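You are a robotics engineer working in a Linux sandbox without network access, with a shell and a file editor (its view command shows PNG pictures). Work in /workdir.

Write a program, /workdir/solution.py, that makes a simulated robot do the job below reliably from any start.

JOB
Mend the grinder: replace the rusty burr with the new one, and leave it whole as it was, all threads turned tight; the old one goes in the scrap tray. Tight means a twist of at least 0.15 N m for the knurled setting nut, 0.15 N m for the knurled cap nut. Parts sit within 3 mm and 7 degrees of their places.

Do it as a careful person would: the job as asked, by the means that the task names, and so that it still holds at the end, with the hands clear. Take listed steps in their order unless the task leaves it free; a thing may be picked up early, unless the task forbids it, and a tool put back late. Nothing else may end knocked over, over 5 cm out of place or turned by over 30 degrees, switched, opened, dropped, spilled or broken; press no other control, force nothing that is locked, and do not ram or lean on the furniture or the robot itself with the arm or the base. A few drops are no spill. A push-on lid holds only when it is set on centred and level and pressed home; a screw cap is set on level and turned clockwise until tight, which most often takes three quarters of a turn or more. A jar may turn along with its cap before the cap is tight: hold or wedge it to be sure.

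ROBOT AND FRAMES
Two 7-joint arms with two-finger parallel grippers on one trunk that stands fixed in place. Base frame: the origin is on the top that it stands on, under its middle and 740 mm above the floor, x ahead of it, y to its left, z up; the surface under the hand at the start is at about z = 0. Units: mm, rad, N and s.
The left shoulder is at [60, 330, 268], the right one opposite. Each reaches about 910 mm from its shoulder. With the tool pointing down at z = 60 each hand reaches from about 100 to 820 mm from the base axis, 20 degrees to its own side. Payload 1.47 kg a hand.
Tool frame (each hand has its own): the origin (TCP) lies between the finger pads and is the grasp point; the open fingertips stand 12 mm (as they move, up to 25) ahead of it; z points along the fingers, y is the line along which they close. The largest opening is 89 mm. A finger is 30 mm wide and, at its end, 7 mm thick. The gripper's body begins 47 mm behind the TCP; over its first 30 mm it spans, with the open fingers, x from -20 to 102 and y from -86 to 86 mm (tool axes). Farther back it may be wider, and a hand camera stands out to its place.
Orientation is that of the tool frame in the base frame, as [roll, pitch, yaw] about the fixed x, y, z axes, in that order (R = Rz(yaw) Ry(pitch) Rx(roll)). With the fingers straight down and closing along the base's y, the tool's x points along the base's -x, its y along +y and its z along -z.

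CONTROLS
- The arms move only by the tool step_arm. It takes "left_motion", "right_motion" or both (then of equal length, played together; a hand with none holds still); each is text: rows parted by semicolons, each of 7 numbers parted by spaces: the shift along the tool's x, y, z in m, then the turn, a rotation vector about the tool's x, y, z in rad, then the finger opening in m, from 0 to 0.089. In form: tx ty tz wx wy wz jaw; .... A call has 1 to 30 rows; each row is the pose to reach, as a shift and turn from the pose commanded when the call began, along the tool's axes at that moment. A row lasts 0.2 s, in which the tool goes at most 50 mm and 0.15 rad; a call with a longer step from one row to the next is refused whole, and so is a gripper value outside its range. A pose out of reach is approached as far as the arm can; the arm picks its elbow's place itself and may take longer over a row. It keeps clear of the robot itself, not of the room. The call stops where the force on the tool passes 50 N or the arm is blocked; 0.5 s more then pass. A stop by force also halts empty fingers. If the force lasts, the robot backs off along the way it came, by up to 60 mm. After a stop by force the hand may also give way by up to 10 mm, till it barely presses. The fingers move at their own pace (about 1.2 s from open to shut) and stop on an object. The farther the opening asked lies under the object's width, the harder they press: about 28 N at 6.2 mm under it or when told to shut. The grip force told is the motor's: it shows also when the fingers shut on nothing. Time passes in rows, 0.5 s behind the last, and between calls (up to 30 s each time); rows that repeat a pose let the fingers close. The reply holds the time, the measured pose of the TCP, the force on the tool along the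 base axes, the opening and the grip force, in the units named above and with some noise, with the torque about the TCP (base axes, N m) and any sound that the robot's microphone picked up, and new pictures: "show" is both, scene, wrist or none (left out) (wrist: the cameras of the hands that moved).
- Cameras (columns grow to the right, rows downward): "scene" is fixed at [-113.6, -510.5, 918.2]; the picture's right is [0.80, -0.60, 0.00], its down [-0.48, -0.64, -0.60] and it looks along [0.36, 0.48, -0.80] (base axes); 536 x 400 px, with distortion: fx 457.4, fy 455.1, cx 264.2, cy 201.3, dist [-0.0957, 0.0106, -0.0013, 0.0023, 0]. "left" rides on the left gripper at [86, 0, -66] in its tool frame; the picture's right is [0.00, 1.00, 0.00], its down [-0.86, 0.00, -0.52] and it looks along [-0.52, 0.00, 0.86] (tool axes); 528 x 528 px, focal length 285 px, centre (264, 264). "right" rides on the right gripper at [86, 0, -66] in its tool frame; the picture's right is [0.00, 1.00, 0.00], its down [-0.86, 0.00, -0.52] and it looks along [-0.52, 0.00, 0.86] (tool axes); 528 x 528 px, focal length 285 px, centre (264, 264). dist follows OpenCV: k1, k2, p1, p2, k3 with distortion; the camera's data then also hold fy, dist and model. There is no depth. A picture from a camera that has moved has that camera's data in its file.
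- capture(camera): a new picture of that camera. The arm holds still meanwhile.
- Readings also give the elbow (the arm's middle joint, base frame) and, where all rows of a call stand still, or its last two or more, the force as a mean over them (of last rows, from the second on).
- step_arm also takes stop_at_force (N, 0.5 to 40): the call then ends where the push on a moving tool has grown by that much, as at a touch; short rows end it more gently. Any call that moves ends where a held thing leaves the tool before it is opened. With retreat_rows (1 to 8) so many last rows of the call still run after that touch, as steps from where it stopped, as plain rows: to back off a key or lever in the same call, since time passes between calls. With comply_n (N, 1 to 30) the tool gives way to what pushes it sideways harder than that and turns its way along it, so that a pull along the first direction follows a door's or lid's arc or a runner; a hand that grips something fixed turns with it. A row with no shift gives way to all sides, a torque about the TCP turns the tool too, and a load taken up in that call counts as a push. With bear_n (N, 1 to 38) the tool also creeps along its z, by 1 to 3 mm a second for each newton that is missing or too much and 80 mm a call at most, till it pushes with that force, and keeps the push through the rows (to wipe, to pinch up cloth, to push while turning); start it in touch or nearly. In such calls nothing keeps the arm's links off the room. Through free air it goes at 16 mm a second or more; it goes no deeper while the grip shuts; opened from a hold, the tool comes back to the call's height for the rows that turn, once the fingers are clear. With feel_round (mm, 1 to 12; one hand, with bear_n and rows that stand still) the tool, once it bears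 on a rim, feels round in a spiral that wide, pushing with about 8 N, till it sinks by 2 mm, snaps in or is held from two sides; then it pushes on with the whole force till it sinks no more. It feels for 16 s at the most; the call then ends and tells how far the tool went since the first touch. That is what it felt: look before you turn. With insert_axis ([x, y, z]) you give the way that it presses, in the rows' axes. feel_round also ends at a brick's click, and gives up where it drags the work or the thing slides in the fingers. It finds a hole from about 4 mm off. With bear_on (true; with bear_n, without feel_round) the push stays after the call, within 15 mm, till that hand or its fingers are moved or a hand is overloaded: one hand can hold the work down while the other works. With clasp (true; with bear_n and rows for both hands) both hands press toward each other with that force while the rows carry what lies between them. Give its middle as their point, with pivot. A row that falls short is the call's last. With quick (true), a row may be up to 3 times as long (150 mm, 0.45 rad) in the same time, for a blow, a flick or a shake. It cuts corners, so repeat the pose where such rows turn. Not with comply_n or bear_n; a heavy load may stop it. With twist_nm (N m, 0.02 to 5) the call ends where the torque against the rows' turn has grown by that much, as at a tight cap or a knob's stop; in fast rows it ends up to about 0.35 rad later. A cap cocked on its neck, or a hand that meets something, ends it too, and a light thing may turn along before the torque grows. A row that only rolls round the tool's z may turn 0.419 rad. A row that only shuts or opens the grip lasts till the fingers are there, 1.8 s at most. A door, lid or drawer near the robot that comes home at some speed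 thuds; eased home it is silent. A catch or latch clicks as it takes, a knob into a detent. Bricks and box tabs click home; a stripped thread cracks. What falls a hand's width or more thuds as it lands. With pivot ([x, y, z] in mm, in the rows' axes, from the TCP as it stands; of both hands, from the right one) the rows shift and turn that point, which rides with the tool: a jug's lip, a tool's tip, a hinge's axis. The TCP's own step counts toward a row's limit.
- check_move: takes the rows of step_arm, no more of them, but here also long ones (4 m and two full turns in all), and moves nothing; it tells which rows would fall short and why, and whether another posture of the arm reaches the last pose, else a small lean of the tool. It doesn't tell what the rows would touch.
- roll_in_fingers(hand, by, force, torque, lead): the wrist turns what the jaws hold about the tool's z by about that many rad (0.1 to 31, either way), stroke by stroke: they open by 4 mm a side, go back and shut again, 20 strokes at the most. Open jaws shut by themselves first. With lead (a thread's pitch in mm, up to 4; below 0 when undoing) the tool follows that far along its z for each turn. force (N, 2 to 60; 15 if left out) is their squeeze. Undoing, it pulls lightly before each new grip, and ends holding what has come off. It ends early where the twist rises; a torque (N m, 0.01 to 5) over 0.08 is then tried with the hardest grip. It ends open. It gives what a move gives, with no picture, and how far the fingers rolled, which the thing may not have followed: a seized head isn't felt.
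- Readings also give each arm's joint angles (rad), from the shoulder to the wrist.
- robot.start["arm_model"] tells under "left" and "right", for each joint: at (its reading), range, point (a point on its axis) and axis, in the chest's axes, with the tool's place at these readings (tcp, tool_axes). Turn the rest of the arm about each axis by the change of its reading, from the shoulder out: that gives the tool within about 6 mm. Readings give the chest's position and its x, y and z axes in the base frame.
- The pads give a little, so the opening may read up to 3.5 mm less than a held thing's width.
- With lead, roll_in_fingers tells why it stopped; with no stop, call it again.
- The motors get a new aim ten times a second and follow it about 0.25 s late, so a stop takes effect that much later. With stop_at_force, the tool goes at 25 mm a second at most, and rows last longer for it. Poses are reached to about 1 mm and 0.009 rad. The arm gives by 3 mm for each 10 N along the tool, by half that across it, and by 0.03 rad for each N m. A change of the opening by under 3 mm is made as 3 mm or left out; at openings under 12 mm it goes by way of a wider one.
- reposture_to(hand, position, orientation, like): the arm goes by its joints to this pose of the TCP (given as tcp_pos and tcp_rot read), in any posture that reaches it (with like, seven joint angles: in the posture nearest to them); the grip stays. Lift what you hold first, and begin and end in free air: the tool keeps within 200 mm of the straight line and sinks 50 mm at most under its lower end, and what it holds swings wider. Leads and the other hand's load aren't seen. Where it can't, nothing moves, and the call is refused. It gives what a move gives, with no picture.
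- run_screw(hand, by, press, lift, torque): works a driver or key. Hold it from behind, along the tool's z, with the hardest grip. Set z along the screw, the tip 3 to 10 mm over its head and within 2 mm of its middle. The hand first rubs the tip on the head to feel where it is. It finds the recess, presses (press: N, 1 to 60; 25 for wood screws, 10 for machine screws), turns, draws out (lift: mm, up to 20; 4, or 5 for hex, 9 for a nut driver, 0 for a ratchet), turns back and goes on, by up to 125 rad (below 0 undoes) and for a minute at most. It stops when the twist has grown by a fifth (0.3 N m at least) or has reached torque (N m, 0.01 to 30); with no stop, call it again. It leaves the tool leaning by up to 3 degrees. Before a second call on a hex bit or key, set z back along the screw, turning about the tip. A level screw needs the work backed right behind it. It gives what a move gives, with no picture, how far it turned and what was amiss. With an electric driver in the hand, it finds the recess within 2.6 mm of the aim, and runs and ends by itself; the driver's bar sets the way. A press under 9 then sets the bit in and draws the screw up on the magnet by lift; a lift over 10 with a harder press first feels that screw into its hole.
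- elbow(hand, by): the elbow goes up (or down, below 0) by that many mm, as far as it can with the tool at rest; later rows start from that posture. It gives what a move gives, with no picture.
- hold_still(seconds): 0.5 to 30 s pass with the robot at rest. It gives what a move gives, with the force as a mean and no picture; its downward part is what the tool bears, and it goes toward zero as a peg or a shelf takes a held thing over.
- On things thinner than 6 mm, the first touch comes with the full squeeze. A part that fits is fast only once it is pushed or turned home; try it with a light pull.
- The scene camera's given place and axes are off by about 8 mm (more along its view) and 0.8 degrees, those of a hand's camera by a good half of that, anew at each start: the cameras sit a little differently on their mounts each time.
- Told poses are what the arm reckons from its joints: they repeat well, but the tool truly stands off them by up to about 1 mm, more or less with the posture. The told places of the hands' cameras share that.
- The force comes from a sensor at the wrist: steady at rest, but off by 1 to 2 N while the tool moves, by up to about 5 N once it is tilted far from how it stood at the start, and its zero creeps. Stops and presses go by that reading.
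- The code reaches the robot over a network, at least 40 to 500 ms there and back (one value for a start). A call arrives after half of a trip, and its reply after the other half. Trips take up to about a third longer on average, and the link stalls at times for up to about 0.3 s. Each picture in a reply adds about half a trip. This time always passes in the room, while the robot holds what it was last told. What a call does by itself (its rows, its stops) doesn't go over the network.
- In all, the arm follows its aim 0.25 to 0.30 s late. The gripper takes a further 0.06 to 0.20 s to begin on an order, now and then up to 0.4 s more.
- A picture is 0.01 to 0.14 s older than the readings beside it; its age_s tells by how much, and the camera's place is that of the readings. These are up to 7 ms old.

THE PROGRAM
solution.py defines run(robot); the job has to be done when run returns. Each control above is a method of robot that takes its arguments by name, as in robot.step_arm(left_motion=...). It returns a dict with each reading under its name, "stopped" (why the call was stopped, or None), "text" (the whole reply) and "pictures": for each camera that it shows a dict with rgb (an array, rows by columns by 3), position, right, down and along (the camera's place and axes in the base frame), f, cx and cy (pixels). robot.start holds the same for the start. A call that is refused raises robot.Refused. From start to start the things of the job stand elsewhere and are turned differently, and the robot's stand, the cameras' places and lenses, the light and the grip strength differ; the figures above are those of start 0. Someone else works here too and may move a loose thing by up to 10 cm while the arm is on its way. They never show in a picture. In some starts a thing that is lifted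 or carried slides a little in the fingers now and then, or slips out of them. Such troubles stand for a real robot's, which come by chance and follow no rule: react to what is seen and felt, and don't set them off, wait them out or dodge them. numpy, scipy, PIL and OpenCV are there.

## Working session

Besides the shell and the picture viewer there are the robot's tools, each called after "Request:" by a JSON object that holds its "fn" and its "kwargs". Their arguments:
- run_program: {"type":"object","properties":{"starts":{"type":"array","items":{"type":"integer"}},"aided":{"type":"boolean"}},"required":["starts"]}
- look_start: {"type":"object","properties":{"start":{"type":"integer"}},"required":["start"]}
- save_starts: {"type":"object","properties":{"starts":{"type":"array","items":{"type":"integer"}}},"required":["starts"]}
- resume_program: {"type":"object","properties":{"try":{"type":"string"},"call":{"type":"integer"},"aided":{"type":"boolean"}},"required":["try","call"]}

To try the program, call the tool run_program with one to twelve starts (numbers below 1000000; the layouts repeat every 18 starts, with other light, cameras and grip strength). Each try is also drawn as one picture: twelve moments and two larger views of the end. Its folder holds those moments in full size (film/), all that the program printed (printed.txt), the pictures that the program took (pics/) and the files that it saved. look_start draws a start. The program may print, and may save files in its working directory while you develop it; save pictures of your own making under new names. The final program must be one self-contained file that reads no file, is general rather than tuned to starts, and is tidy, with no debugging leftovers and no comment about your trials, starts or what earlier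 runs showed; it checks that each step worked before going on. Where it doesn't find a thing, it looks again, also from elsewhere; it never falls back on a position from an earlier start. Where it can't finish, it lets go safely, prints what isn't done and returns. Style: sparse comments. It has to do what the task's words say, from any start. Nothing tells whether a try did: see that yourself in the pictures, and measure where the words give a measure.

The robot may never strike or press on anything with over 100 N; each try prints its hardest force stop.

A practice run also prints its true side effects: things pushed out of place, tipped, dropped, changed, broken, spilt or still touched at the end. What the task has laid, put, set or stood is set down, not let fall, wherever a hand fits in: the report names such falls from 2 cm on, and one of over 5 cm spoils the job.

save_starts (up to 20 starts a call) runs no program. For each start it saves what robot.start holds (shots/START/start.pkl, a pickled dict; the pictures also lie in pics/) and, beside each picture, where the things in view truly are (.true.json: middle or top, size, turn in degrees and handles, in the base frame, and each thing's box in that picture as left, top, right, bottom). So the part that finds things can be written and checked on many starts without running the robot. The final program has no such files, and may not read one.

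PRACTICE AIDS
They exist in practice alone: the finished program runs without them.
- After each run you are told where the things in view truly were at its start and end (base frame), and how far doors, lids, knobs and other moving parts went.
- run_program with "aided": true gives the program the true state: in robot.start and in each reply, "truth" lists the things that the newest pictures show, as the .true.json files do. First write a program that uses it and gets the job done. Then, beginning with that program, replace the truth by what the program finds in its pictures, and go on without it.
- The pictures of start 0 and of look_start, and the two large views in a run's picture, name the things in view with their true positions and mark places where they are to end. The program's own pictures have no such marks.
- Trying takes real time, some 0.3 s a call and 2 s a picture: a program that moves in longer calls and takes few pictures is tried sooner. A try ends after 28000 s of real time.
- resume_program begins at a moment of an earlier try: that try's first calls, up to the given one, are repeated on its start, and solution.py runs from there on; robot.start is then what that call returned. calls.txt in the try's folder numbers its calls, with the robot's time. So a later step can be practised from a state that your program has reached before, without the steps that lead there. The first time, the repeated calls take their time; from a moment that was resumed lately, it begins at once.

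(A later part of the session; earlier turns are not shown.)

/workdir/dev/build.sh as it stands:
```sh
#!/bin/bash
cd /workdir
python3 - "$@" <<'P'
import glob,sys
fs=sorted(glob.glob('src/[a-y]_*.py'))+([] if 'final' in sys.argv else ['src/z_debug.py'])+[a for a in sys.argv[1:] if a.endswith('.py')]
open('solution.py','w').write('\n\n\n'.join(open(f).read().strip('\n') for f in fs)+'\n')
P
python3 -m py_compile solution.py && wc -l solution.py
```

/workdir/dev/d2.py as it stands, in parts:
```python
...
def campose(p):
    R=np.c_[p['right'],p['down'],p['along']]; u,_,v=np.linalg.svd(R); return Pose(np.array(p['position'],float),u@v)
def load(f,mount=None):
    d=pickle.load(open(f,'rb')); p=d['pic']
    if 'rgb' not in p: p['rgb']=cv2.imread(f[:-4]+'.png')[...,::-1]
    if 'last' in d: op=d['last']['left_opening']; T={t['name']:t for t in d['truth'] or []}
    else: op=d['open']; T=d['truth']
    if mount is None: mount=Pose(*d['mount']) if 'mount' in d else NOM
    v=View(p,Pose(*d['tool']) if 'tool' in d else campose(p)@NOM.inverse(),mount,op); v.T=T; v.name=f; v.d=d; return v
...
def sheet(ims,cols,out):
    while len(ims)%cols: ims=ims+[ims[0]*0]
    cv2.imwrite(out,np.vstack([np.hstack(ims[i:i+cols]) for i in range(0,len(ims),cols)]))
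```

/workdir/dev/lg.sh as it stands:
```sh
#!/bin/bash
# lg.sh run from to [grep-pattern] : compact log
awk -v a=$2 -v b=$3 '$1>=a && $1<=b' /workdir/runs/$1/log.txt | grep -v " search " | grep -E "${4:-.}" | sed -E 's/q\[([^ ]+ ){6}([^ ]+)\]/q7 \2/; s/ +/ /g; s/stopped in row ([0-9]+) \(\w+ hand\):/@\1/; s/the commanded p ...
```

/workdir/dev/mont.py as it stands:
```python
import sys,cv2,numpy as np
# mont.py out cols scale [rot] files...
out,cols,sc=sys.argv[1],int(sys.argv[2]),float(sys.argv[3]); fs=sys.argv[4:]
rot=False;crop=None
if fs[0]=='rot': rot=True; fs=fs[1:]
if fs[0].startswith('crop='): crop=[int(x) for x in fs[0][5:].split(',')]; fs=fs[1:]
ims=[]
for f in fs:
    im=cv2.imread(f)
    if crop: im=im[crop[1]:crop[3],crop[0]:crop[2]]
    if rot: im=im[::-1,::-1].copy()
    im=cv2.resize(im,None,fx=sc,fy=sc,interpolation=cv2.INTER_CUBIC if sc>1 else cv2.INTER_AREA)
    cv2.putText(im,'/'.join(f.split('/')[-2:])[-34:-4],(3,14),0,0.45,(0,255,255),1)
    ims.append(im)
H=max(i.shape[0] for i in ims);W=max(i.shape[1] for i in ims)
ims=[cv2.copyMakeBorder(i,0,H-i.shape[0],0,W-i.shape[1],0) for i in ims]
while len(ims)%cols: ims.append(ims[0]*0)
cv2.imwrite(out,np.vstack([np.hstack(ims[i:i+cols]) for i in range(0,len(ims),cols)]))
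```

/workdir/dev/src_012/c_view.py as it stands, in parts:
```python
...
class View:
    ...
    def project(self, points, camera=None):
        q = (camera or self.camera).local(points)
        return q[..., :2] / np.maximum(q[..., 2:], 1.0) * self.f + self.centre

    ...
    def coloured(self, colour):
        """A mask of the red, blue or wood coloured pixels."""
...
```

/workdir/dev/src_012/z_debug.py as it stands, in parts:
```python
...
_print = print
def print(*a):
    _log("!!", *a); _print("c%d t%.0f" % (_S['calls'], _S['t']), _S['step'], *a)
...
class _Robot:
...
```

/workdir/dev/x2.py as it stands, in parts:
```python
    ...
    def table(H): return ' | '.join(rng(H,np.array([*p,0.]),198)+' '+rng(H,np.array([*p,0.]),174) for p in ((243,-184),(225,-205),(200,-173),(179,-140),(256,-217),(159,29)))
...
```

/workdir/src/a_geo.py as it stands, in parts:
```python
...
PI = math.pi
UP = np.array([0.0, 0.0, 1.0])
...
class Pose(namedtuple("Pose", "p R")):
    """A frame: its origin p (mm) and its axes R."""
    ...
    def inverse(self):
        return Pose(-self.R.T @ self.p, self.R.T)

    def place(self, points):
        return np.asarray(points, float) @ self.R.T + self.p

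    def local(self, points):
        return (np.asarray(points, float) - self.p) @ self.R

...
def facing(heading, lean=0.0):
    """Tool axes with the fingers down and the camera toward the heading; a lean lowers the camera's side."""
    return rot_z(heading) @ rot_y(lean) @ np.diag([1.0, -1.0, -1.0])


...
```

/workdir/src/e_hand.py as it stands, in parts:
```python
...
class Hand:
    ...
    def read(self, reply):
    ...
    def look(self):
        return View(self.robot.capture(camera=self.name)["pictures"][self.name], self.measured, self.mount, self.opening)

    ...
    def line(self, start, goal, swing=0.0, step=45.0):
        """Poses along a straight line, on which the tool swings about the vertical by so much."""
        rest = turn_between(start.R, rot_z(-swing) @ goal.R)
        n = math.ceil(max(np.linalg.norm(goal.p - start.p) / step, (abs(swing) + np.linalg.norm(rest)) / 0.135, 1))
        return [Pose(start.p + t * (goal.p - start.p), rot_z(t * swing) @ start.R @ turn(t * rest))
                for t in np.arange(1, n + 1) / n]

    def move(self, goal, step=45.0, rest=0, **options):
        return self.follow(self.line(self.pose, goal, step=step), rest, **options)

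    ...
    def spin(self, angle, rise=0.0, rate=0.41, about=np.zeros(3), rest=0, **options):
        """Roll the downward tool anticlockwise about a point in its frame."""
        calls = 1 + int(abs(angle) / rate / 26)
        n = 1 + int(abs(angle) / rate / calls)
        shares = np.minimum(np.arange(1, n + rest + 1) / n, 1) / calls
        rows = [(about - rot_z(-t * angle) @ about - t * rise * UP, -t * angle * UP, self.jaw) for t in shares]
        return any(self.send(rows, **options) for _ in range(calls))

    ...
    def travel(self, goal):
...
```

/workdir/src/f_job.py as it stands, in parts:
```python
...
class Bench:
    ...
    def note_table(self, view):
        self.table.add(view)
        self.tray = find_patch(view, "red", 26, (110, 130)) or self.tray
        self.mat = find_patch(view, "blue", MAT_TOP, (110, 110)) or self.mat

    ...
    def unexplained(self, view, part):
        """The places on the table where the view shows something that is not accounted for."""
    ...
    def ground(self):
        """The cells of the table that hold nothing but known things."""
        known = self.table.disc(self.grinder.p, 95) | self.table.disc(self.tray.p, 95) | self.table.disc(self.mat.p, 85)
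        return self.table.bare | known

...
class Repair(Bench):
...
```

```bash
cd /workdir; dev/lg.sh 015_start5 330 392 . 175 | grep -v "heading_at"
```

```text
 330 723.5 mv l 10 [130.5 50.6 159.9] -0.00 -> [330,19.7,72.8] q7 -0.48 F [-0.5 0.5 0.3] Tz 0.0 o 42.5 
 331 723.5 look 039_l [330. 19.7 72.8]
 331 723.5 spot crank True [329.6 20.1 0. ] y-78.2 t0.0 TRUE[[337,-15] y-78.0 t0 z[0,35]]
 332 725.8 mv l 4 [0.2 0.4 0. ] 0.00 -> [330.4,20.4,72.9] q7 -0.48 F [-0.6 0.2 0.3] Tz 0.0 o 42.5 
 333 728.6 mv l 10 [0. 0.1 45.1] 0.00 -> [330.2,20.4,27.3] q7 -0.45 F [-0.4 0.3 0.3] Tz -0.01 o 42.5 
 334 730.6 mv l 3 [0. 0. 0.] 0.00 -> [330.2,20.3,27.3] q7 -0.45 F [-0.4 0.2 0.3] Tz 0.0 o 22.0 
 335 731.9 mv l 2 [0. -0. -15.] 0.00 -> [329.3,20.6,42.4] q7 -0.46 F [-0.9 0.3 -0.2] Tz 0.0 o 22.0 
 335 731.9 == slip_on crank
 336 733.6 mv l 11 [-130.9 -52.3 -191.1] -0.11 -> [329.5,20.1,223.7] q7 -0.56 F [-0.9 0.3 0.3] Tz 0.0 o 0.0 @5 the held thing left the tool; 
 336 733.6 !! the crank has left the left hand
 336 733.6 == back_off 
 337 735.9 mv l 3 [0. 0. 0.] 0.00 -> [329.7,19.9,223.7] q7 -0.56 F [-0.6 0.2 0.2] Tz 0.0 o 45.1 
 338 737.1 mv l 2 [0.1 -0. -8.9] 0.00 -> [329.6,20.4,232.7] q7 -0.56 F [-0.6 0.3 0.2] Tz 0.0 o 45.1 
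 338 737.1 == put_on crank
 338 737.1 == locate crank
 339 739.9 mv l 7 [0.1 0. -1.4] -0.51 -> [329.9,20.2,234.3] q7 -0.05 F [-0.5 0. 0.3] Tz -0.01 o 88.9 
 340 739.9 look 040_l [329.9 20.2 234.3]
 340 739.9 guesses n5385 0.52 [468. 74.] t78 | 0.51 [466. 95.] t78 | 0.50 [246. 329.] t2 TRUE[[265,-21] y-20.0 t73 z[-6,33]]
 340 739.9 == inspect crank
 342 773.7 mv l 11 [50. -139.4 40.4] -0.89 -> [467.6,73.6,193.3] q7 0.61 F [-0.6 0.1 0.7] Tz -0.01 o 88.9 
 343 773.7 look 041_l [467.6 73.6 193.3]
 345 775.5 mv l 1 [0. 0. -38.9] 0.00 -> [467.8,74.3,232.3] q7 0.60 F [-0.9 0. 0.3] Tz 0.0 o 88.9 
 346 777.0 mv l 3 [0. 0. 0.] 1.20 -> [467.8,74.7,232.7] q7 -0.60 F [-0.7 0.2 0.2] Tz 0.0 o 88.9 
 347 778.8 mv l 5 [0.1 0.2 88.8] -0.00 -> [466.9,73.8,143.5] q7 -0.57 F [-0.4 0.4 0.6] Tz -0.01 o 88.9 
 348 778.8 look 042_l [466.9 73.8 143.5]
 348 778.8 guesses n317 0.34 [467. 83.] t1 | 0.32 [461. 78.] t87 | 0.28 [465. 67.] t85 TRUE[[265,-21] y-20.0 t73 z[-6,33]]
 348 778.8 guesses n317 0.27 [480. 69.] t87 | 0.26 [467. 83.] t4 | 0.21 [480. 75.] t87 TRUE[[265,-21] y-20.0 t73 z[-6,33]]
 348 778.8 inspect crank False [329.6 20. 0. ] y0.0 t0.0 mid [366.2 20. 0. ] TRUE[[265,-21] y-20.0 t73 z[-6,33]]
 348 778.8 == inspect crank
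 350 788.1 mv l 2 [-0.1 0. -88.9] 0.00 -> [467.4,73.9,232.1] q7 -0.59 F [-0.6 0.2 0. ] Tz 0.0 o 88.9 
 351 789.8 mv l 4 [0. 0. 0.] -1.24 -> [467.7,74,232.6] q7 0.65 F [-0.5 0.4 0.6] Tz 0.01 o 88.9 
 352 791.5 mv l 4 [0.5 -21.3 38.8] 0.00 -> [466.2,94.7,193.3] q7 0.61 F [-0.6 0.1 0.4] Tz 0.0 o 88.9 
 353 791.5 look 043_l [466.2 94.7 193.3]
 355 795.8 mv l 13 [0.1 -0.1 49.9] 1.20 -> [466.3,94.9,144.2] q7 -0.58 F [-0.4 0.2 0.3] Tz -0.01 o 88.9 
 356 795.8 look 044_l [466.3 94.9 144.2]
 356 795.8 guesses n317 0.30 [467. 87.] t2 | 0.29 [462. 84.] t85 | 0.29 [472. 95.] t86 TRUE[[265,-21] y-20.0 t73 z[-6,33]]
 356 795.8 guesses n317 0.33 [481. 96.] t85 | 0.33 [482. 95.] t85 | 0.28 [466. 84.] t4 TRUE[[265,-21] y-20.0 t73 z[-6,33]]
 356 795.8 inspect crank False [329.6 20. 0. ] y0.0 t0.0 mid [366.2 20. 0. ] TRUE[[265,-21] y-20.0 t73 z[-6,33]]
 356 795.8 == inspect crank
 358 805.2 mv l 2 [0. -0. -88.7] 0.00 -> [465.8,95.5,232.9] q7 -0.60 F [-0.8 0.2 0.3] Tz 0.01 o 88.9 
 359 807.0 mv l 5 [0. 0. 0.] -1.72 -> [466.3,95.8,232.8] q7 1.12 F [-0.6 -0.1 0.3] Tz 0.0 o 88.9 
 360 810.3 mv l 12 [-51.5 -317.3 38.4] 0.00 -> [245.4,329.2,194.3] q7 0.73 F [-0.6 0.1 0.6] Tz 0.0 o 88.9 
 361 810.3 look 045_l [245.4 329.2 194.3]
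 363 812.2 mv l 1 [-0. -0. -38.4] 0.00 -> [246.4,329.1,233] q7 0.74 F [-0.7 0.2 0.2] Tz -0.01 o 88.9 
 364 813.7 mv l 3 [0. 0. 0.] 1.20 -> [246.6,329.4,233.2] q7 -0.17 F [-0.6 0.2 0.5] Tz 0.0 o 88.9 
 365 815.4 mv l 4 [-0.1 0.2 38.6] -0.00 -> [245.7,329.2,193.9] q7 -0.18 F [-0.8 0.1 0.6] Tz 0.0 o 88.9 
 366 815.4 look 046_l [245.7 329.2 193.9]
 366 815.4 guesses n317 0.35 [260. 315.] t89 | 0.29 [240. 307.] t88 | 0.26 [244. 339.] t3 TRUE[[265,-21] y-20.0 t73 z[-6,33]]
 366 815.4 guesses n317 0.41 [257. 319.] t79 | 0.34 [238. 312.] t79 | 0.25 [233. 327.] t86 TRUE[[265,-21] y-20.0 t73 z[-6,33]]
 366 815.4 inspect crank False [329.6 20. 0. ] y0.0 t0.0 mid [366.2 20. 0. ] TRUE[[265,-21] y-20.0 t73 z[-6,33]]
 367 827.3 mv l 1 [-0. 0. -38.5] 0.00 -> [246.1,328.9,232.7] q7 -0.17 F [-0.6 0.4 0.4] Tz -0.01 o 88.9 
 368 829.2 mv l 5 [0. 0. 0.] -1.85 -> [245.9,328.8,233.1] q7 1.24 F [-0.8 0.4 0.8] Tz 0.0 o 88.9 
 369 832.4 mv l 12 [-266.1 178. -1.2] 0.00 -> [328.9,19.6,234.1] q7 1.93 F [-0.3 -0.2 0.6] Tz 0.0 o 88.9 
 370 832.4 look 047_l [328.9 19.6 234.1]
 370 832.4 guesses n5711 0.56 [563. -37.] t80 | 0.55 [563. -37.] t80 | 0.48 [562. -28.] t81 TRUE[[265,-21] y-20.0 t73 z[-6,33]]
 370 832.4 == inspect crank
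 372 864.1 mv l 1 [0. 0. 0.] 0.00 -> [328.9,19.8,234.1] q7 1.93 F [-0.5 0.3 0.4] Tz 0.0 o 88.9 
 373 865.8 mv l 4 [0. 0. 0.] 1.28 -> [329.5,20.4,234.1] q7 0.70 F [-0.5 0.1 0.5] Tz 0.0 o 88.9 
 374 868.4 mv l 10 [234.9 49.6 39.8] -0.00 -> [555.3,-34.8,229.5] q7 0.75 F [-1.1 0.1 0. ] Tz -0.01 o 88.9 @10 the force on the tool passed its limit at 50 N (the readings are
 374 868.4 !! the left arm @10 the force on the tool passed its limit at 50 N (the readings are from after the stop); 
 374 868.4 == back_off 
 375 869.5 mv l 1 [0. 0. -3.] 0.00 -> [555.5,-34.5,233.2] q7 0.75 F [-1.1 0.4 0.3] Tz 0.0 o 88.9 
 375 869.5 == put_on crank
 375 869.5 == locate crank
 376 873.3 mv l 15 [-227.2 -48.3 -1.3] 0.83 -> [330,19.8,235.2] q7 -0.12 F [-0.8 0.3 0.4] Tz 0.0 o 88.9 
 377 873.3 look 048_l [330. 19.8 235.2]
 377 873.3 guesses n5304 0.54 [273. -14.] t86 | 0.50 [468. 78.] t79 | 0.50 [558. 57.] t82 TRUE[[265,-21] y-20.0 t73 z[-6,33]]
 377 873.3 == inspect crank
 379 906.6 mv l 9 [-11.5 65.3 129.9] -0.44 -> [272.4,-13.9,105.6] q7 0.58 F [-0.5 0.3 0.5] Tz 0.0 o 88.9 
 380 906.6 look 049_l [272.4 -13.9 105.6]
 382 908.8 mv l 3 [-0.1 -0. -128. ] 0.00 -> [272.6,-14.5,233] q7 0.40 F [-0.3 0.3 0.3] Tz 0.01 o 88.9 
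 383 910.2 mv l 3 [0. 0. 0.] 1.20 -> [273.1,-14.2,233.4] q7 -0.75 F [-1.1 0. 0.4] Tz 0.01 o 88.9 
 384 912.3 mv l 6 [-0.1 -0.1 128.5] -0.00 -> [271.7,-14.2,105] q7 -0.62 F [-0.4 0.3 0.5] Tz -0.01 o 88.9 
 385 912.3 look 050_l [271.7 -14.2 105. ]
 385 912.3 guesses n317 0.65 [268. -19.] t87 | 0.36 [274. -19.] t2 | 0.35 [267. -28.] t91 TRUE[[265,-21] y-20.0 t73 z[-6,33]]
 385 912.3 guesses n317 0.72 [266. -21.] t77 | 0.35 [267. -22.] t4 | 0.32 [268. -11.] t85 TRUE[[265,-21] y-20.0 t73 z[-6,33]]
 385 912.3 inspect crank True [236.8 7.2 10.3] y-19.4 t71.6 mid [266.5 -19.6 -1.5] TRUE[[265,-21] y-20.0 t73 z[-6,33]]
 385 912.3 == stand_up crank
 387 923.9 mv l 11 [28.5 -24.6 47.6] 0.26 -> [295.5,-43.2,57.5] q7 -0.42 F [0.2 0.1 1.3] Tz 0.03 o 44.4 
 388 925.5 mv l 4 [0.1 -0.1 -0. ] -0.00 -> [295.4,-43,57.5] q7 -0.42 F [0.1 0.2 1.1] Tz 0.02 o 44.4 
 389 927.5 mv l 6 [7.2 -0.1 26.5] 0.00 -> [295.1,-44.1,29.7] q7 -0.37 F [0.2 0.4 1.1] Tz 0.02 o 44.4 
 390 929.8 mv l 3 [0. 0. 0.] 0.00 -> [295.4,-43.6,30] q7 -0.37 F [-0.1 0.4 1.3] Tz 0.0 o 24.0 
 391 931.0 mv l 2 [-3.9 0. -14.5] 0.00 -> [295.6,-43.4,45] q7 -0.40 F [0.3 0.3 0.5] Tz 0.02 o 24.0 
 392 931.0 parking crank [338.6 19.4 35.6] tw 1.5 crowd 0
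```

```bash
cd /workdir; dev/lg.sh 015_start3 328 352 "look|!!|==|guess|inspect|check_hold|spot" 175; dev/lg.sh 015_start3 330 333 "mv" 250;  python3 dev/mont.py v/m.png 3 0.85 runs/015_start13/039_l.png runs/015_start13/040_l.png runs/015_start13/film/11*.png
```

```text
 329 642.6 look 042_l [330.3 -199.7 72.2]
 329 642.6 spot crank True [329.7 -200. 0. ] y-5.9 t0.0 TRUE[[366,-204] y-6.0 t0 z[0,35]]
 333 649.9 !! the crank has left the left hand
 333 649.9 == back_off 
 336 660.5 == put_on crank
 336 660.5 == locate crank
 338 664.1 look 043_l [330.2 -200.5 234.2]
 338 664.1 guesses n3791 0.69 [365. -204.] t1 | 0.45 [504. -260.] t87 | 0.39 [365. -209.] t88 TRUE[[364,-204] y-6.0 t0 z[0,35]]
 338 664.1 == inspect crank
 343 698.3 look 044_l [364.4 -204.3 104.6]
 348 703.2 look 045_l [364.8 -204.2 105.1]
 348 703.2 guesses n317 0.69 [365. -204.] t1 | 0.29 [358. -206.] t86 | 0.28 [374. -208.] t89 TRUE[[364,-204] y-6.0 t0 z[0,35]]
 348 703.2 guesses n317 0.75 [364. -205.] t1 | 0.43 [368. -204.] t89 | 0.31 [362. -202.] t86 TRUE[[364,-204] y-6.0 t0 z[0,35]]
 348 703.2 inspect crank True [327.6 -199.8 0. ] y-6.3 t0.0 mid [364.1 -204.4 0. ] TRUE[[364,-204] y-6.0 t0 z[0,35]]
 348 703.2 == pick_up crank
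 330 644.4 mv l 4 [-0.1 0.3 0. ] -0.00 -> [330,-199.8,72.6] q7 1.19 F [-0.5 0.6 0.1] Tz -0.01 o 42.5 
 331 646.8 mv l 9 [-0.1 0. 45. ] 0.00 -> [329.5,-199.9,27.2] q7 1.21 F [-0.9 0. 0. ] Tz -0.01 o 42.5 
 332 648.6 mv l 3 [0. 0. 0.] 0.00 -> [329.5,-199.8,27.1] q7 1.21 F [-0.9 0.2 0.1] Tz -0.01 o 22.1 
 333 649.9 mv l 2 [0. 0. -15.] 0.00 -> [329.5,-200.1,42.6] q7 1.20 F [-1. 0.4 -0.3] Tz -0.01 o 0.0 @2 the held thing left the tool; 
```

```bash
cd /workdir; cat >> dev/d2.py <<'P'
class FakeRobot:
    start=pickle.load(open('shots/0/start.pkl','rb'))
def job(v):
    J=Repair(FakeRobot()); d=v.d; P={p.name:p for p in J.parts+[J.new_burr]}; J.P=P
    J.grinder=Pose(*d['grinder']); J.fitted=[P[n] for n,_ in d['fitted']]
    for n,y in d['fitted']: P[n].yaw=y
    for n,q in d['loose']: P[n].pose=Pose(*q)
    J.table.bare=np.unpackbits(d['bare'])[:180*320].reshape(180,320)>0; J.tray=Pose(*d['tray']); J.mat=Pose(*d['mat']); return J
P
cat > dev/t6.py <<'P'
exec(open('dev/d2.py').read())
ims=[]
for f in ['015_start5/040_l','015_start5/047_l','015_start3/043_l']:
    v=load(f'runs/{f}.pkl'); J=job(v); J.note_table(v); pl=J.unexplained(v,J.crank)
    im=np.clip(v.rgb[...,::-1]*1.1,0,255).astype(np.uint8).copy(); w=v.coloured('wood')>0
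    im[~w]=(im[~w]*0.6+np.array([100,0,0])).astype(np.uint8)
    for q in v.project(pl+8*UP): cv2.circle(im,tuple(int(x) for x in q),0,(0,255,0),-1)
    ims.append(im)
v=load('runs/015_start13/040_l.pkl'); ims.append(np.clip(v.rgb[...,::-1]*1.3,0,255).astype(np.uint8))
for f in ['015_start5/047_l','015_start13/040_l']:
    J=job(load(f'runs/{f}.pkl')); b=(J.table.bare*128+J.ground()*100).astype(np.uint8)[::-1,::-1]; b=cv2.resize(b[:,20:300],None,fx=528/280,fy=528/280,interpolation=0); im=np.zeros((528,528,3),np.uint8); im[:b.shape[0],:b.shape[1]]=b[...,None]; ims.append(im)
sheet(ims,3,'v/m.png')
P
python3 dev/t6.py
```

```text
(no output)
```

View /workdir/v/m.png

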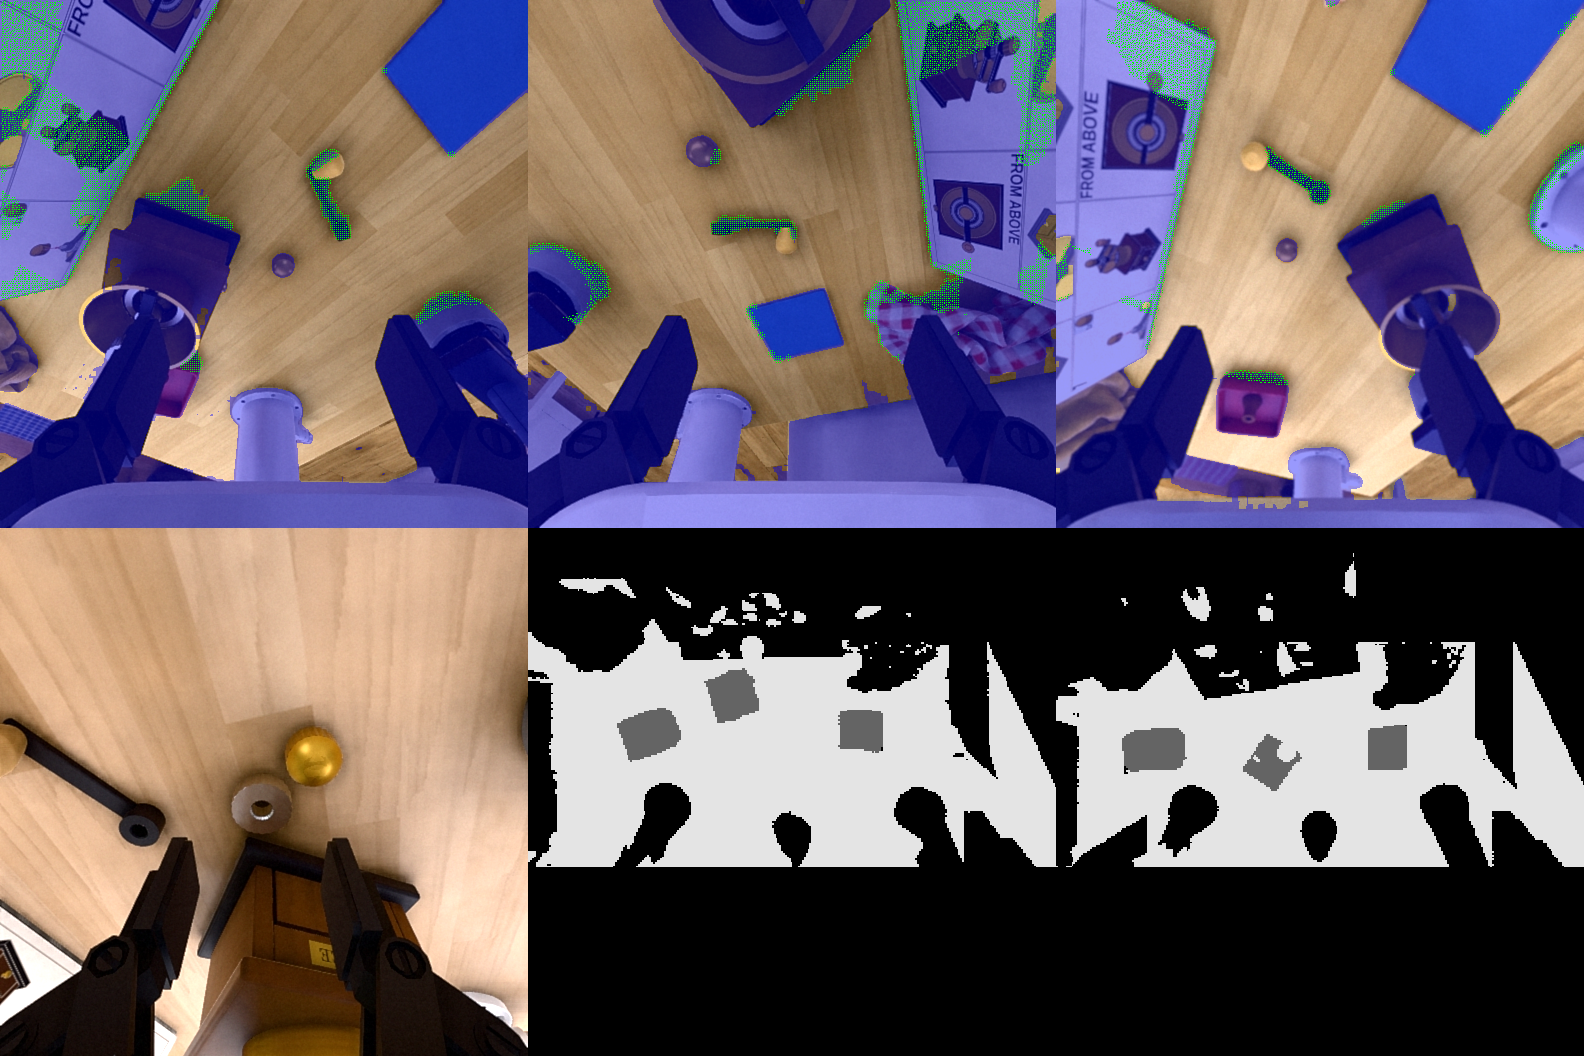

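```bash
cd /workdir; cat > dev/x4.py <<'P'
def run(robot):
    R=Repair(robot); L,Rt=R.hands
    L.jaw=52.0
    L.travel(Pose(np.array([300,120,330.]),facing(0.0)))
    # right camera looks along +y at the left gripper
    ax=np.array([0,math.cos(0.0),-math.sin(0.0)])
    Rc=np.c_[[1,0,0],[0,0,-1],[0,1,0]].astype(float)
    cam=Pose(np.array([300,-130,440.]),Rc); tool=cam@Rt.mount.inverse()
    Rt.travel(Pose(np.array([300,-300,420.]),facing(0.0)))
    r=robot.reposture_to(hand='right',position=tool.p.tolist(),orientation=Rotation.from_matrix(tool.R).as_euler('xyz').tolist()); Rt.read(r); Rt.pose=Rt.measured
    for k in range(2):
        v=Rt.look(); _pk.dump(tuple(L.measured),open('L%d.pkl'%k,'wb'))
        cv2.imwrite('g%d.png'%k,v.rgb[...,::-1]); _pk.dump(tuple(v.camera),open('C%d.pkl'%k,'wb'))
        L.spin(PI/2,rest=3)
_inner=run
def run(robot): _inner(_Robot(robot))
P
dev/build.sh dev/x4.py
```

```text
1551 solution.py
```

Request:
{"fn": "run_program", "kwargs": {"starts": [10], "aided": true}}

```text
start 10: the program crashed; ended at 13 s after 7 calls; force stops 0; side effects: none; picture: runs/016_start10/film.png
truly, at the start (base frame, mm): hand grinder middle [356.0, 129.0, 91.0], turned -93.0 degrees; new burr middle [315.0, -228.0, 23.0], turned -90.0 degrees; spacer sleeve middle [356.0, 129.0, 122.0], turned -93.0 degrees; brass hopper middle [356.0, 129.0, 114.0], turned -93.0 degrees; grinder crank middle [354.0, 92.0, 175.0], turned -93.0 degrees; knurled setting nut middle [356.0, 129.0, 152.0], turned -93.0 degrees; knurled cap nut middle [356.0, 129.0, 180.0], turned -93.0 degrees; rusty burr middle [356.0, 129.0, 97.0], turned -93.0 degrees; mill scrap top [315.0, 352.0, 4.0], turned -90.0 degrees; leaflet middle [580.0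, 52.0, 133.0], turned -86.0 degrees; hand grinder drawer middle [339.0, 130.0, 28.0], slid to 0.0 (shut 0.0, open 60.0); scrap tray middle [315.0, 352.0, 15.0], turned -90.0 degrees
truly, at the end (base frame, mm): hand grinder middle [356.0, 129.0, 91.0], turned -93.0 degrees; new burr middle [315.0, -228.0, 23.0], turned -90.0 degrees; spacer sleeve middle [356.0, 129.0, 122.0], turned -93.0 degrees; brass hopper middle [356.0, 129.0, 114.0], turned -93.0 degrees; grinder crank middle [354.0, 92.0, 175.0], turned -93.0 degrees; knurled setting nut middle [356.0, 129.0, 152.0], turned -93.0 degrees; knurled cap nut middle [356.0, 129.0, 180.0], turned -93.0 degrees; rusty burr middle [356.0, 129.0, 97.0], turned -93.0 degrees; mill scrap top [315.0, 352.0, 4.0], turned -90.0 degrees; hand grinder drawer middle [339.0, 130.0, 28.0], slid to 0.0 (shut 0.0, open 60.0); leaflet middle [580.0, 52.0, 133.0], turned -86.0 degrees; scrap tray middle [315.0, 352.0, 15.0], turned -90.0 degrees; spares mat middle [315.0, -228.0, 3.0], turned -90.0 degrees
truly, parts that move: hand grinder drawer slides from 0 (shut) to 60 (open) mm: 0 at the start, 0 to 0 on the way, 0 at the end
Traceback (most recent call last):
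  File "solution.py", line 1551, in run
    def run(robot): _inner(_Robot(robot))
                    ~~~~~~^^^^^^^^^^^^^^^
  File "solution.py", line 1545, in run
    r=robot.reposture_to(hand='right',position=tool.p.tolist(),orientation=Rotation.from_matrix(tool.R).as_euler('xyz').tolist()); Rt.read(r); Rt.pose=Rt.measured
  File "solution.py", line 1484, in call
    r = getattr(s.r, k)(**kw); _S['t'] = r.get('clock', _S['t']); _S['reply'] = r
Refused: it found no way there; nothing moved
```

```bash
cd /workdir; cat > dev/x4.py <<'P'
def run(robot):
    R=Repair(robot); L,Rt=R.hands
    L.jaw=52.0
    L.travel(Pose(np.array([250,130,270.]),facing(0.0)))
    Rt.travel(Pose(np.array([250,-200,400.]),facing(-PI/2)))
    Rt.move(Pose(np.array([250,-70,400.]),facing(-PI/2,0.75)),rest=3)
    for k in range(2):
        v=Rt.look(); _pk.dump(tuple(L.measured),open('L%d.pkl'%k,'wb'))
        cv2.imwrite('g%d.png'%k,v.rgb[...,::-1]); _pk.dump(tuple(v.camera),open('C%d.pkl'%k,'wb'))
        if not k: L.spin(PI/2,rest=3)
_inner=run
def run(robot):
    try: _inner(_Robot(robot))
    except Exception as e: _print(e)
P
dev/build.sh dev/x4.py
```

```text
1549 solution.py
```

Request:
{"fn": "run_program", "kwargs": {"starts": [13], "aided": true}}

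```text
start 13: the program ran to its end; ended at 9 s after 5 calls; force stops 0; side effects: none; picture: runs/017_start13/film.png
truly, at the start (base frame, mm): hand grinder middle [177.0, 126.0, 91.0], turned -34.0 degrees; new burr middle [215.0, -178.0, 23.0], turned -90.0 degrees; spacer sleeve middle [177.0, 126.0, 122.0], turned -34.0 degrees; brass hopper middle [177.0, 126.0, 114.0], turned -34.0 degrees; grinder crank middle [208.0, 105.0, 175.0], turned -34.0 degrees; knurled setting nut middle [177.0, 126.0, 152.0], turned -34.0 degrees; knurled cap nut middle [177.0, 126.0, 180.0], turned -34.0 degrees; rusty burr middle [177.0, 126.0, 97.0], turned -34.0 degrees; mill scrap top [210.0, 431.0, 4.0], turned -87.0 degrees; leaflet middle [509.0, 352.0, 753.0], turned -90.0 degrees; leaflet middle [471.0, 110.0, 133.0], turned -80.0 degrees; scrap tray middle [210.0, 431.0, 15.0], turned -87.0 degrees; hand grinder drawer middle [168.0, 112.0, 28.0], slid to 0.0 (shut 0.0, open 60.0)
truly, at the end (base frame, mm): hand grinder middle [177.0, 126.0, 91.0], turned -34.0 degrees; new burr middle [215.0, -178.0, 23.0], turned -90.0 degrees; spacer sleeve middle [177.0, 126.0, 122.0], turned -34.0 degrees; brass hopper middle [177.0, 126.0, 114.0], turned -34.0 degrees; grinder crank middle [208.0, 105.0, 175.0], turned -34.0 degrees; knurled setting nut middle [177.0, 126.0, 152.0], turned -34.0 degrees; knurled cap nut middle [177.0, 126.0, 180.0], turned -34.0 degrees; rusty burr middle [177.0, 126.0, 97.0], turned -34.0 degrees; mill scrap top [210.0, 431.0, 4.0], turned -87.0 degrees; hand grinder drawer middle [168.0, 112.0, 28.0], slid to 0.0 (shut 0.0, open 60.0); leaflet middle [471.0, 110.0, 133.0], turned -80.0 degrees; scrap tray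 middle [210.0, 431.0, 15.0], turned -87.0 degrees; spares mat middle [215.0, -178.0, 3.0], turned -90.0 degrees
truly, parts that move: hand grinder drawer slides from 0 (shut) to 60 (open) mm: 0 at the start, 0 to 0 on the way, 0 at the end
the right arm fell short
```

```bash
cd /workdir; cat > dev/t7.py <<'P'
exec(open('dev/d2.py').read())
d=sorted(glob.glob('runs/017_*'))[0]; ims=[]
for k in range(2):
    im=cv2.imread(f'{d}/g{k}.png'); L=Pose(*pickle.load(open(f'{d}/L{k}.pkl','rb'))); C=Pose(*pickle.load(open(f'{d}/C{k}.pkl','rb')))
    im=np.clip(255*(im/255.)**0.6,0,255).astype(np.uint8); im=cv2.resize(im,None,fx=2,fy=2,interpolation=cv2.INTER_CUBIC)
    pr=lambda p: tuple(int(x) for x in ((lambda q:q[:2]/q[2]*285+264)(C.local(L.place(p))))*2)
    e=np.eye(3)[k]
    for z in (0,-47,-77,-100,-150,-200,-250):
        cv2.line(im,pr(-100*e+z*UP),pr(120*e+z*UP),(0,255,0),1); cv2.putText(im,str(z),pr(120*e+z*UP),0,0.5,(0,0,255),1)
    for x in (-100,-75,-50,-25,0,25,50,75,100): cv2.line(im,pr(x*e+20*UP),pr(x*e-250*UP),(0,255,0) if x else (255,0,0),1); cv2.putText(im,str(x),pr(x*e+30*UP),0,0.4,(0,0,255),1)
    ims.append(im[:760,150:900])
sheet(ims,2,'v/m.png')
P
python3 dev/t7.py
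```

```text
[ WARN:0@0.468] global loadsave.cpp:275 findDecoder imread_('runs/017_start13/g0.png'): can't open/read file: check file path/integrity
Traceback (most recent call last):
  File "/workdir/dev/t7.py", line 4, in <module>
    im=cv2.imread(f'{d}/g{k}.png'); L=Pose(*pickle.load(open(f'{d}/L{k}.pkl','rb'))); C=Pose(*pickle.load(open(f'{d}/C{k}.pkl','rb')))
                                                        ~~~~^^^^^^^^^^^^^^^^^^^^^^
FileNotFoundError: [Errno 2] No such file or directory: 'runs/017_start13/L0.pkl'
```

View /workdir/v/m.png

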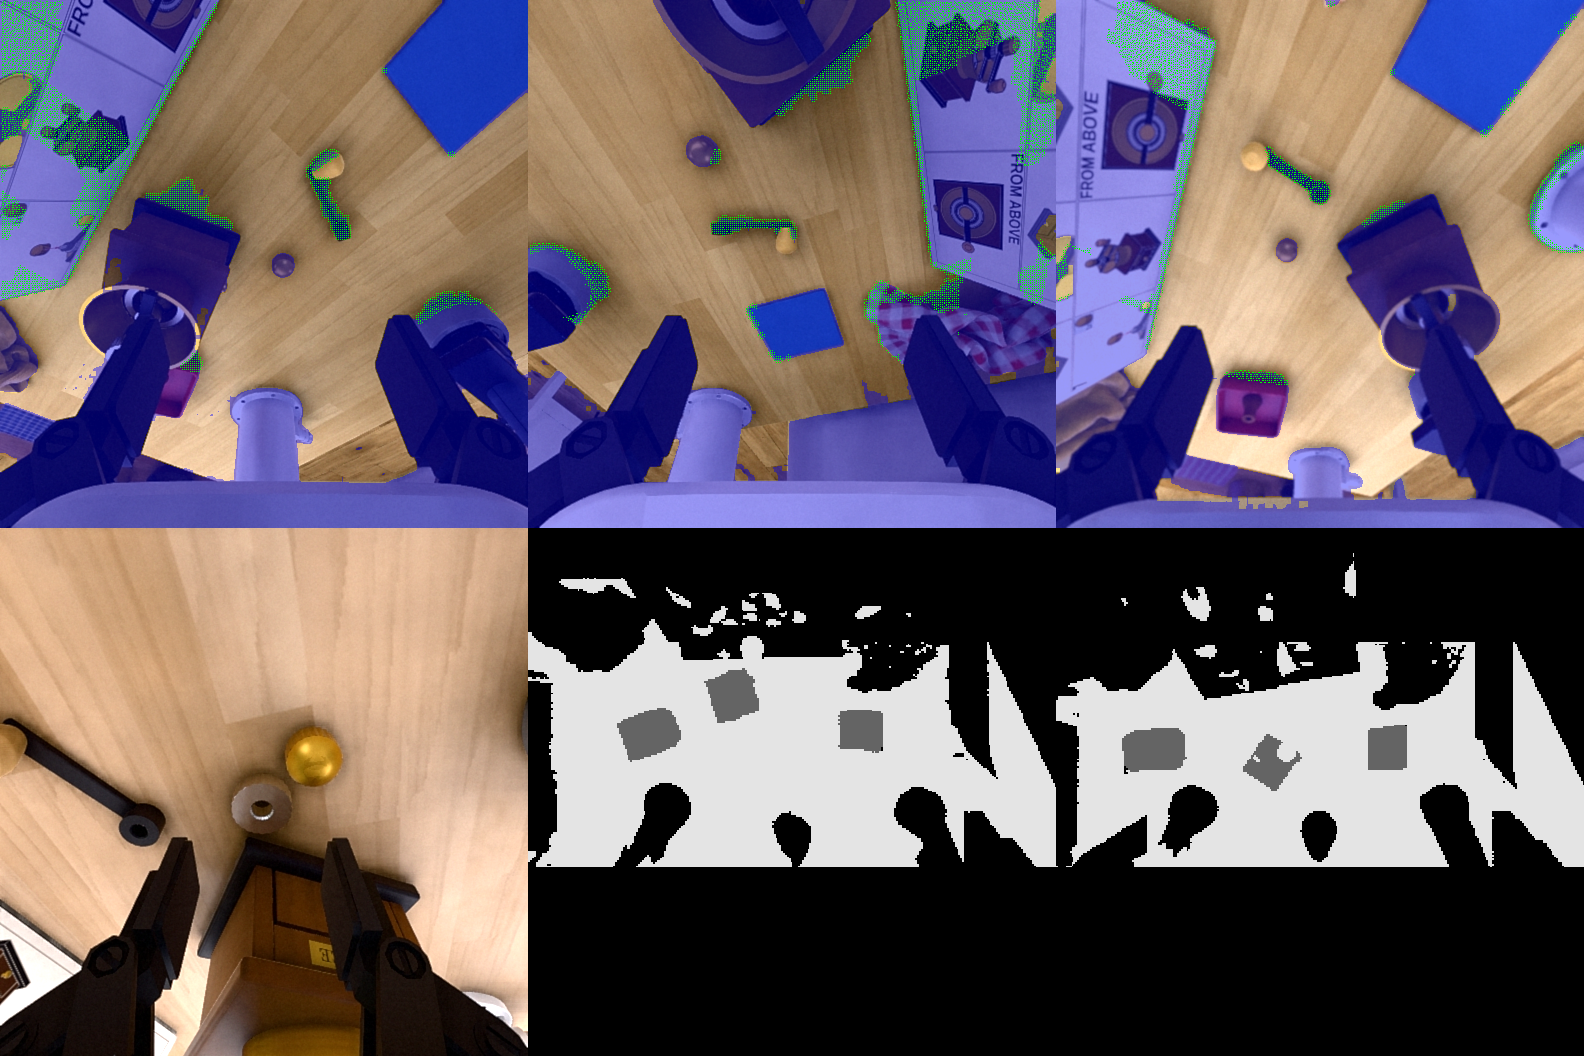

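```bash
cd /workdir; cat > dev/t7.py <<'P'
exec(open('dev/d2.py').read())
ims=[]
for s,h in ((0,'left'),(1,'right'),(4,'right'),(10,'right'),(11,'right'),(12,'left')):
    d=pickle.load(open(f'shots/{s}/start.pkl','rb')); p=d['pictures']['scene']; C=campose(p)
    L=Pose(np.array(d[h+'_tcp_pos']),Rotation.from_euler('xyz',d[h+'_tcp_rot']).as_matrix())
    K=np.array([[p['f'],0,p['cx']],[0,p['fy'],p['cy']],[0,0,1]])
    pr=lambda P: cv2.projectPoints(C.local(L.place(P)).reshape(-1,1,3),np.zeros(3),np.zeros(3),K,np.array(p['dist']))[0].reshape(-1,2)
    sc=4; im=cv2.resize(np.clip(255*(p['rgb'][...,::-1]/255.)**0.8,0,255).astype(np.uint8),None,fx=sc,fy=sc,interpolation=cv2.INTER_CUBIC)
    for z,(x0,x1,y) in ((-47,(-20,102,86)),(-90,(-45,45,50))):
        q=pr([[x0,-y,z],[x1,-y,z],[x1,y,z],[x0,y,z]])*sc; cv2.polylines(im,[q.astype(np.int32)],True,(0,255,0),1)
    q=pr([[0,0,12],[0,0,-200]])*sc; cv2.polylines(im,[q.astype(np.int32)],True,(0,0,255),1)
    c=pr([[0,0,-70]])[0]*sc; ims.append(cv2.getRectSubPix(im,(440,440),(float(c[0]),float(c[1])))); print(s,L.p,round(L.yaw,2),c/sc)
sheet(ims,3,'v/m.png')
P
python3 dev/t7.py
```

```text
0 [391.1  21.9 398.8] -3.14 [313.96  24.32]
1 [390.8  26.9 371.8] 3.14 [286.04  67.86]
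4 [391.3  12.5 407.9] 3.14 [305.91  45.52]
10 [391.3  18.5 403.8] -3.14 [330.72  94.91]
11 [317.7 -35.4 367.8] 3.14 [324.66  47.29]
12 [302.3 249.  445.7] -3.14 [87.31 93.44]
```

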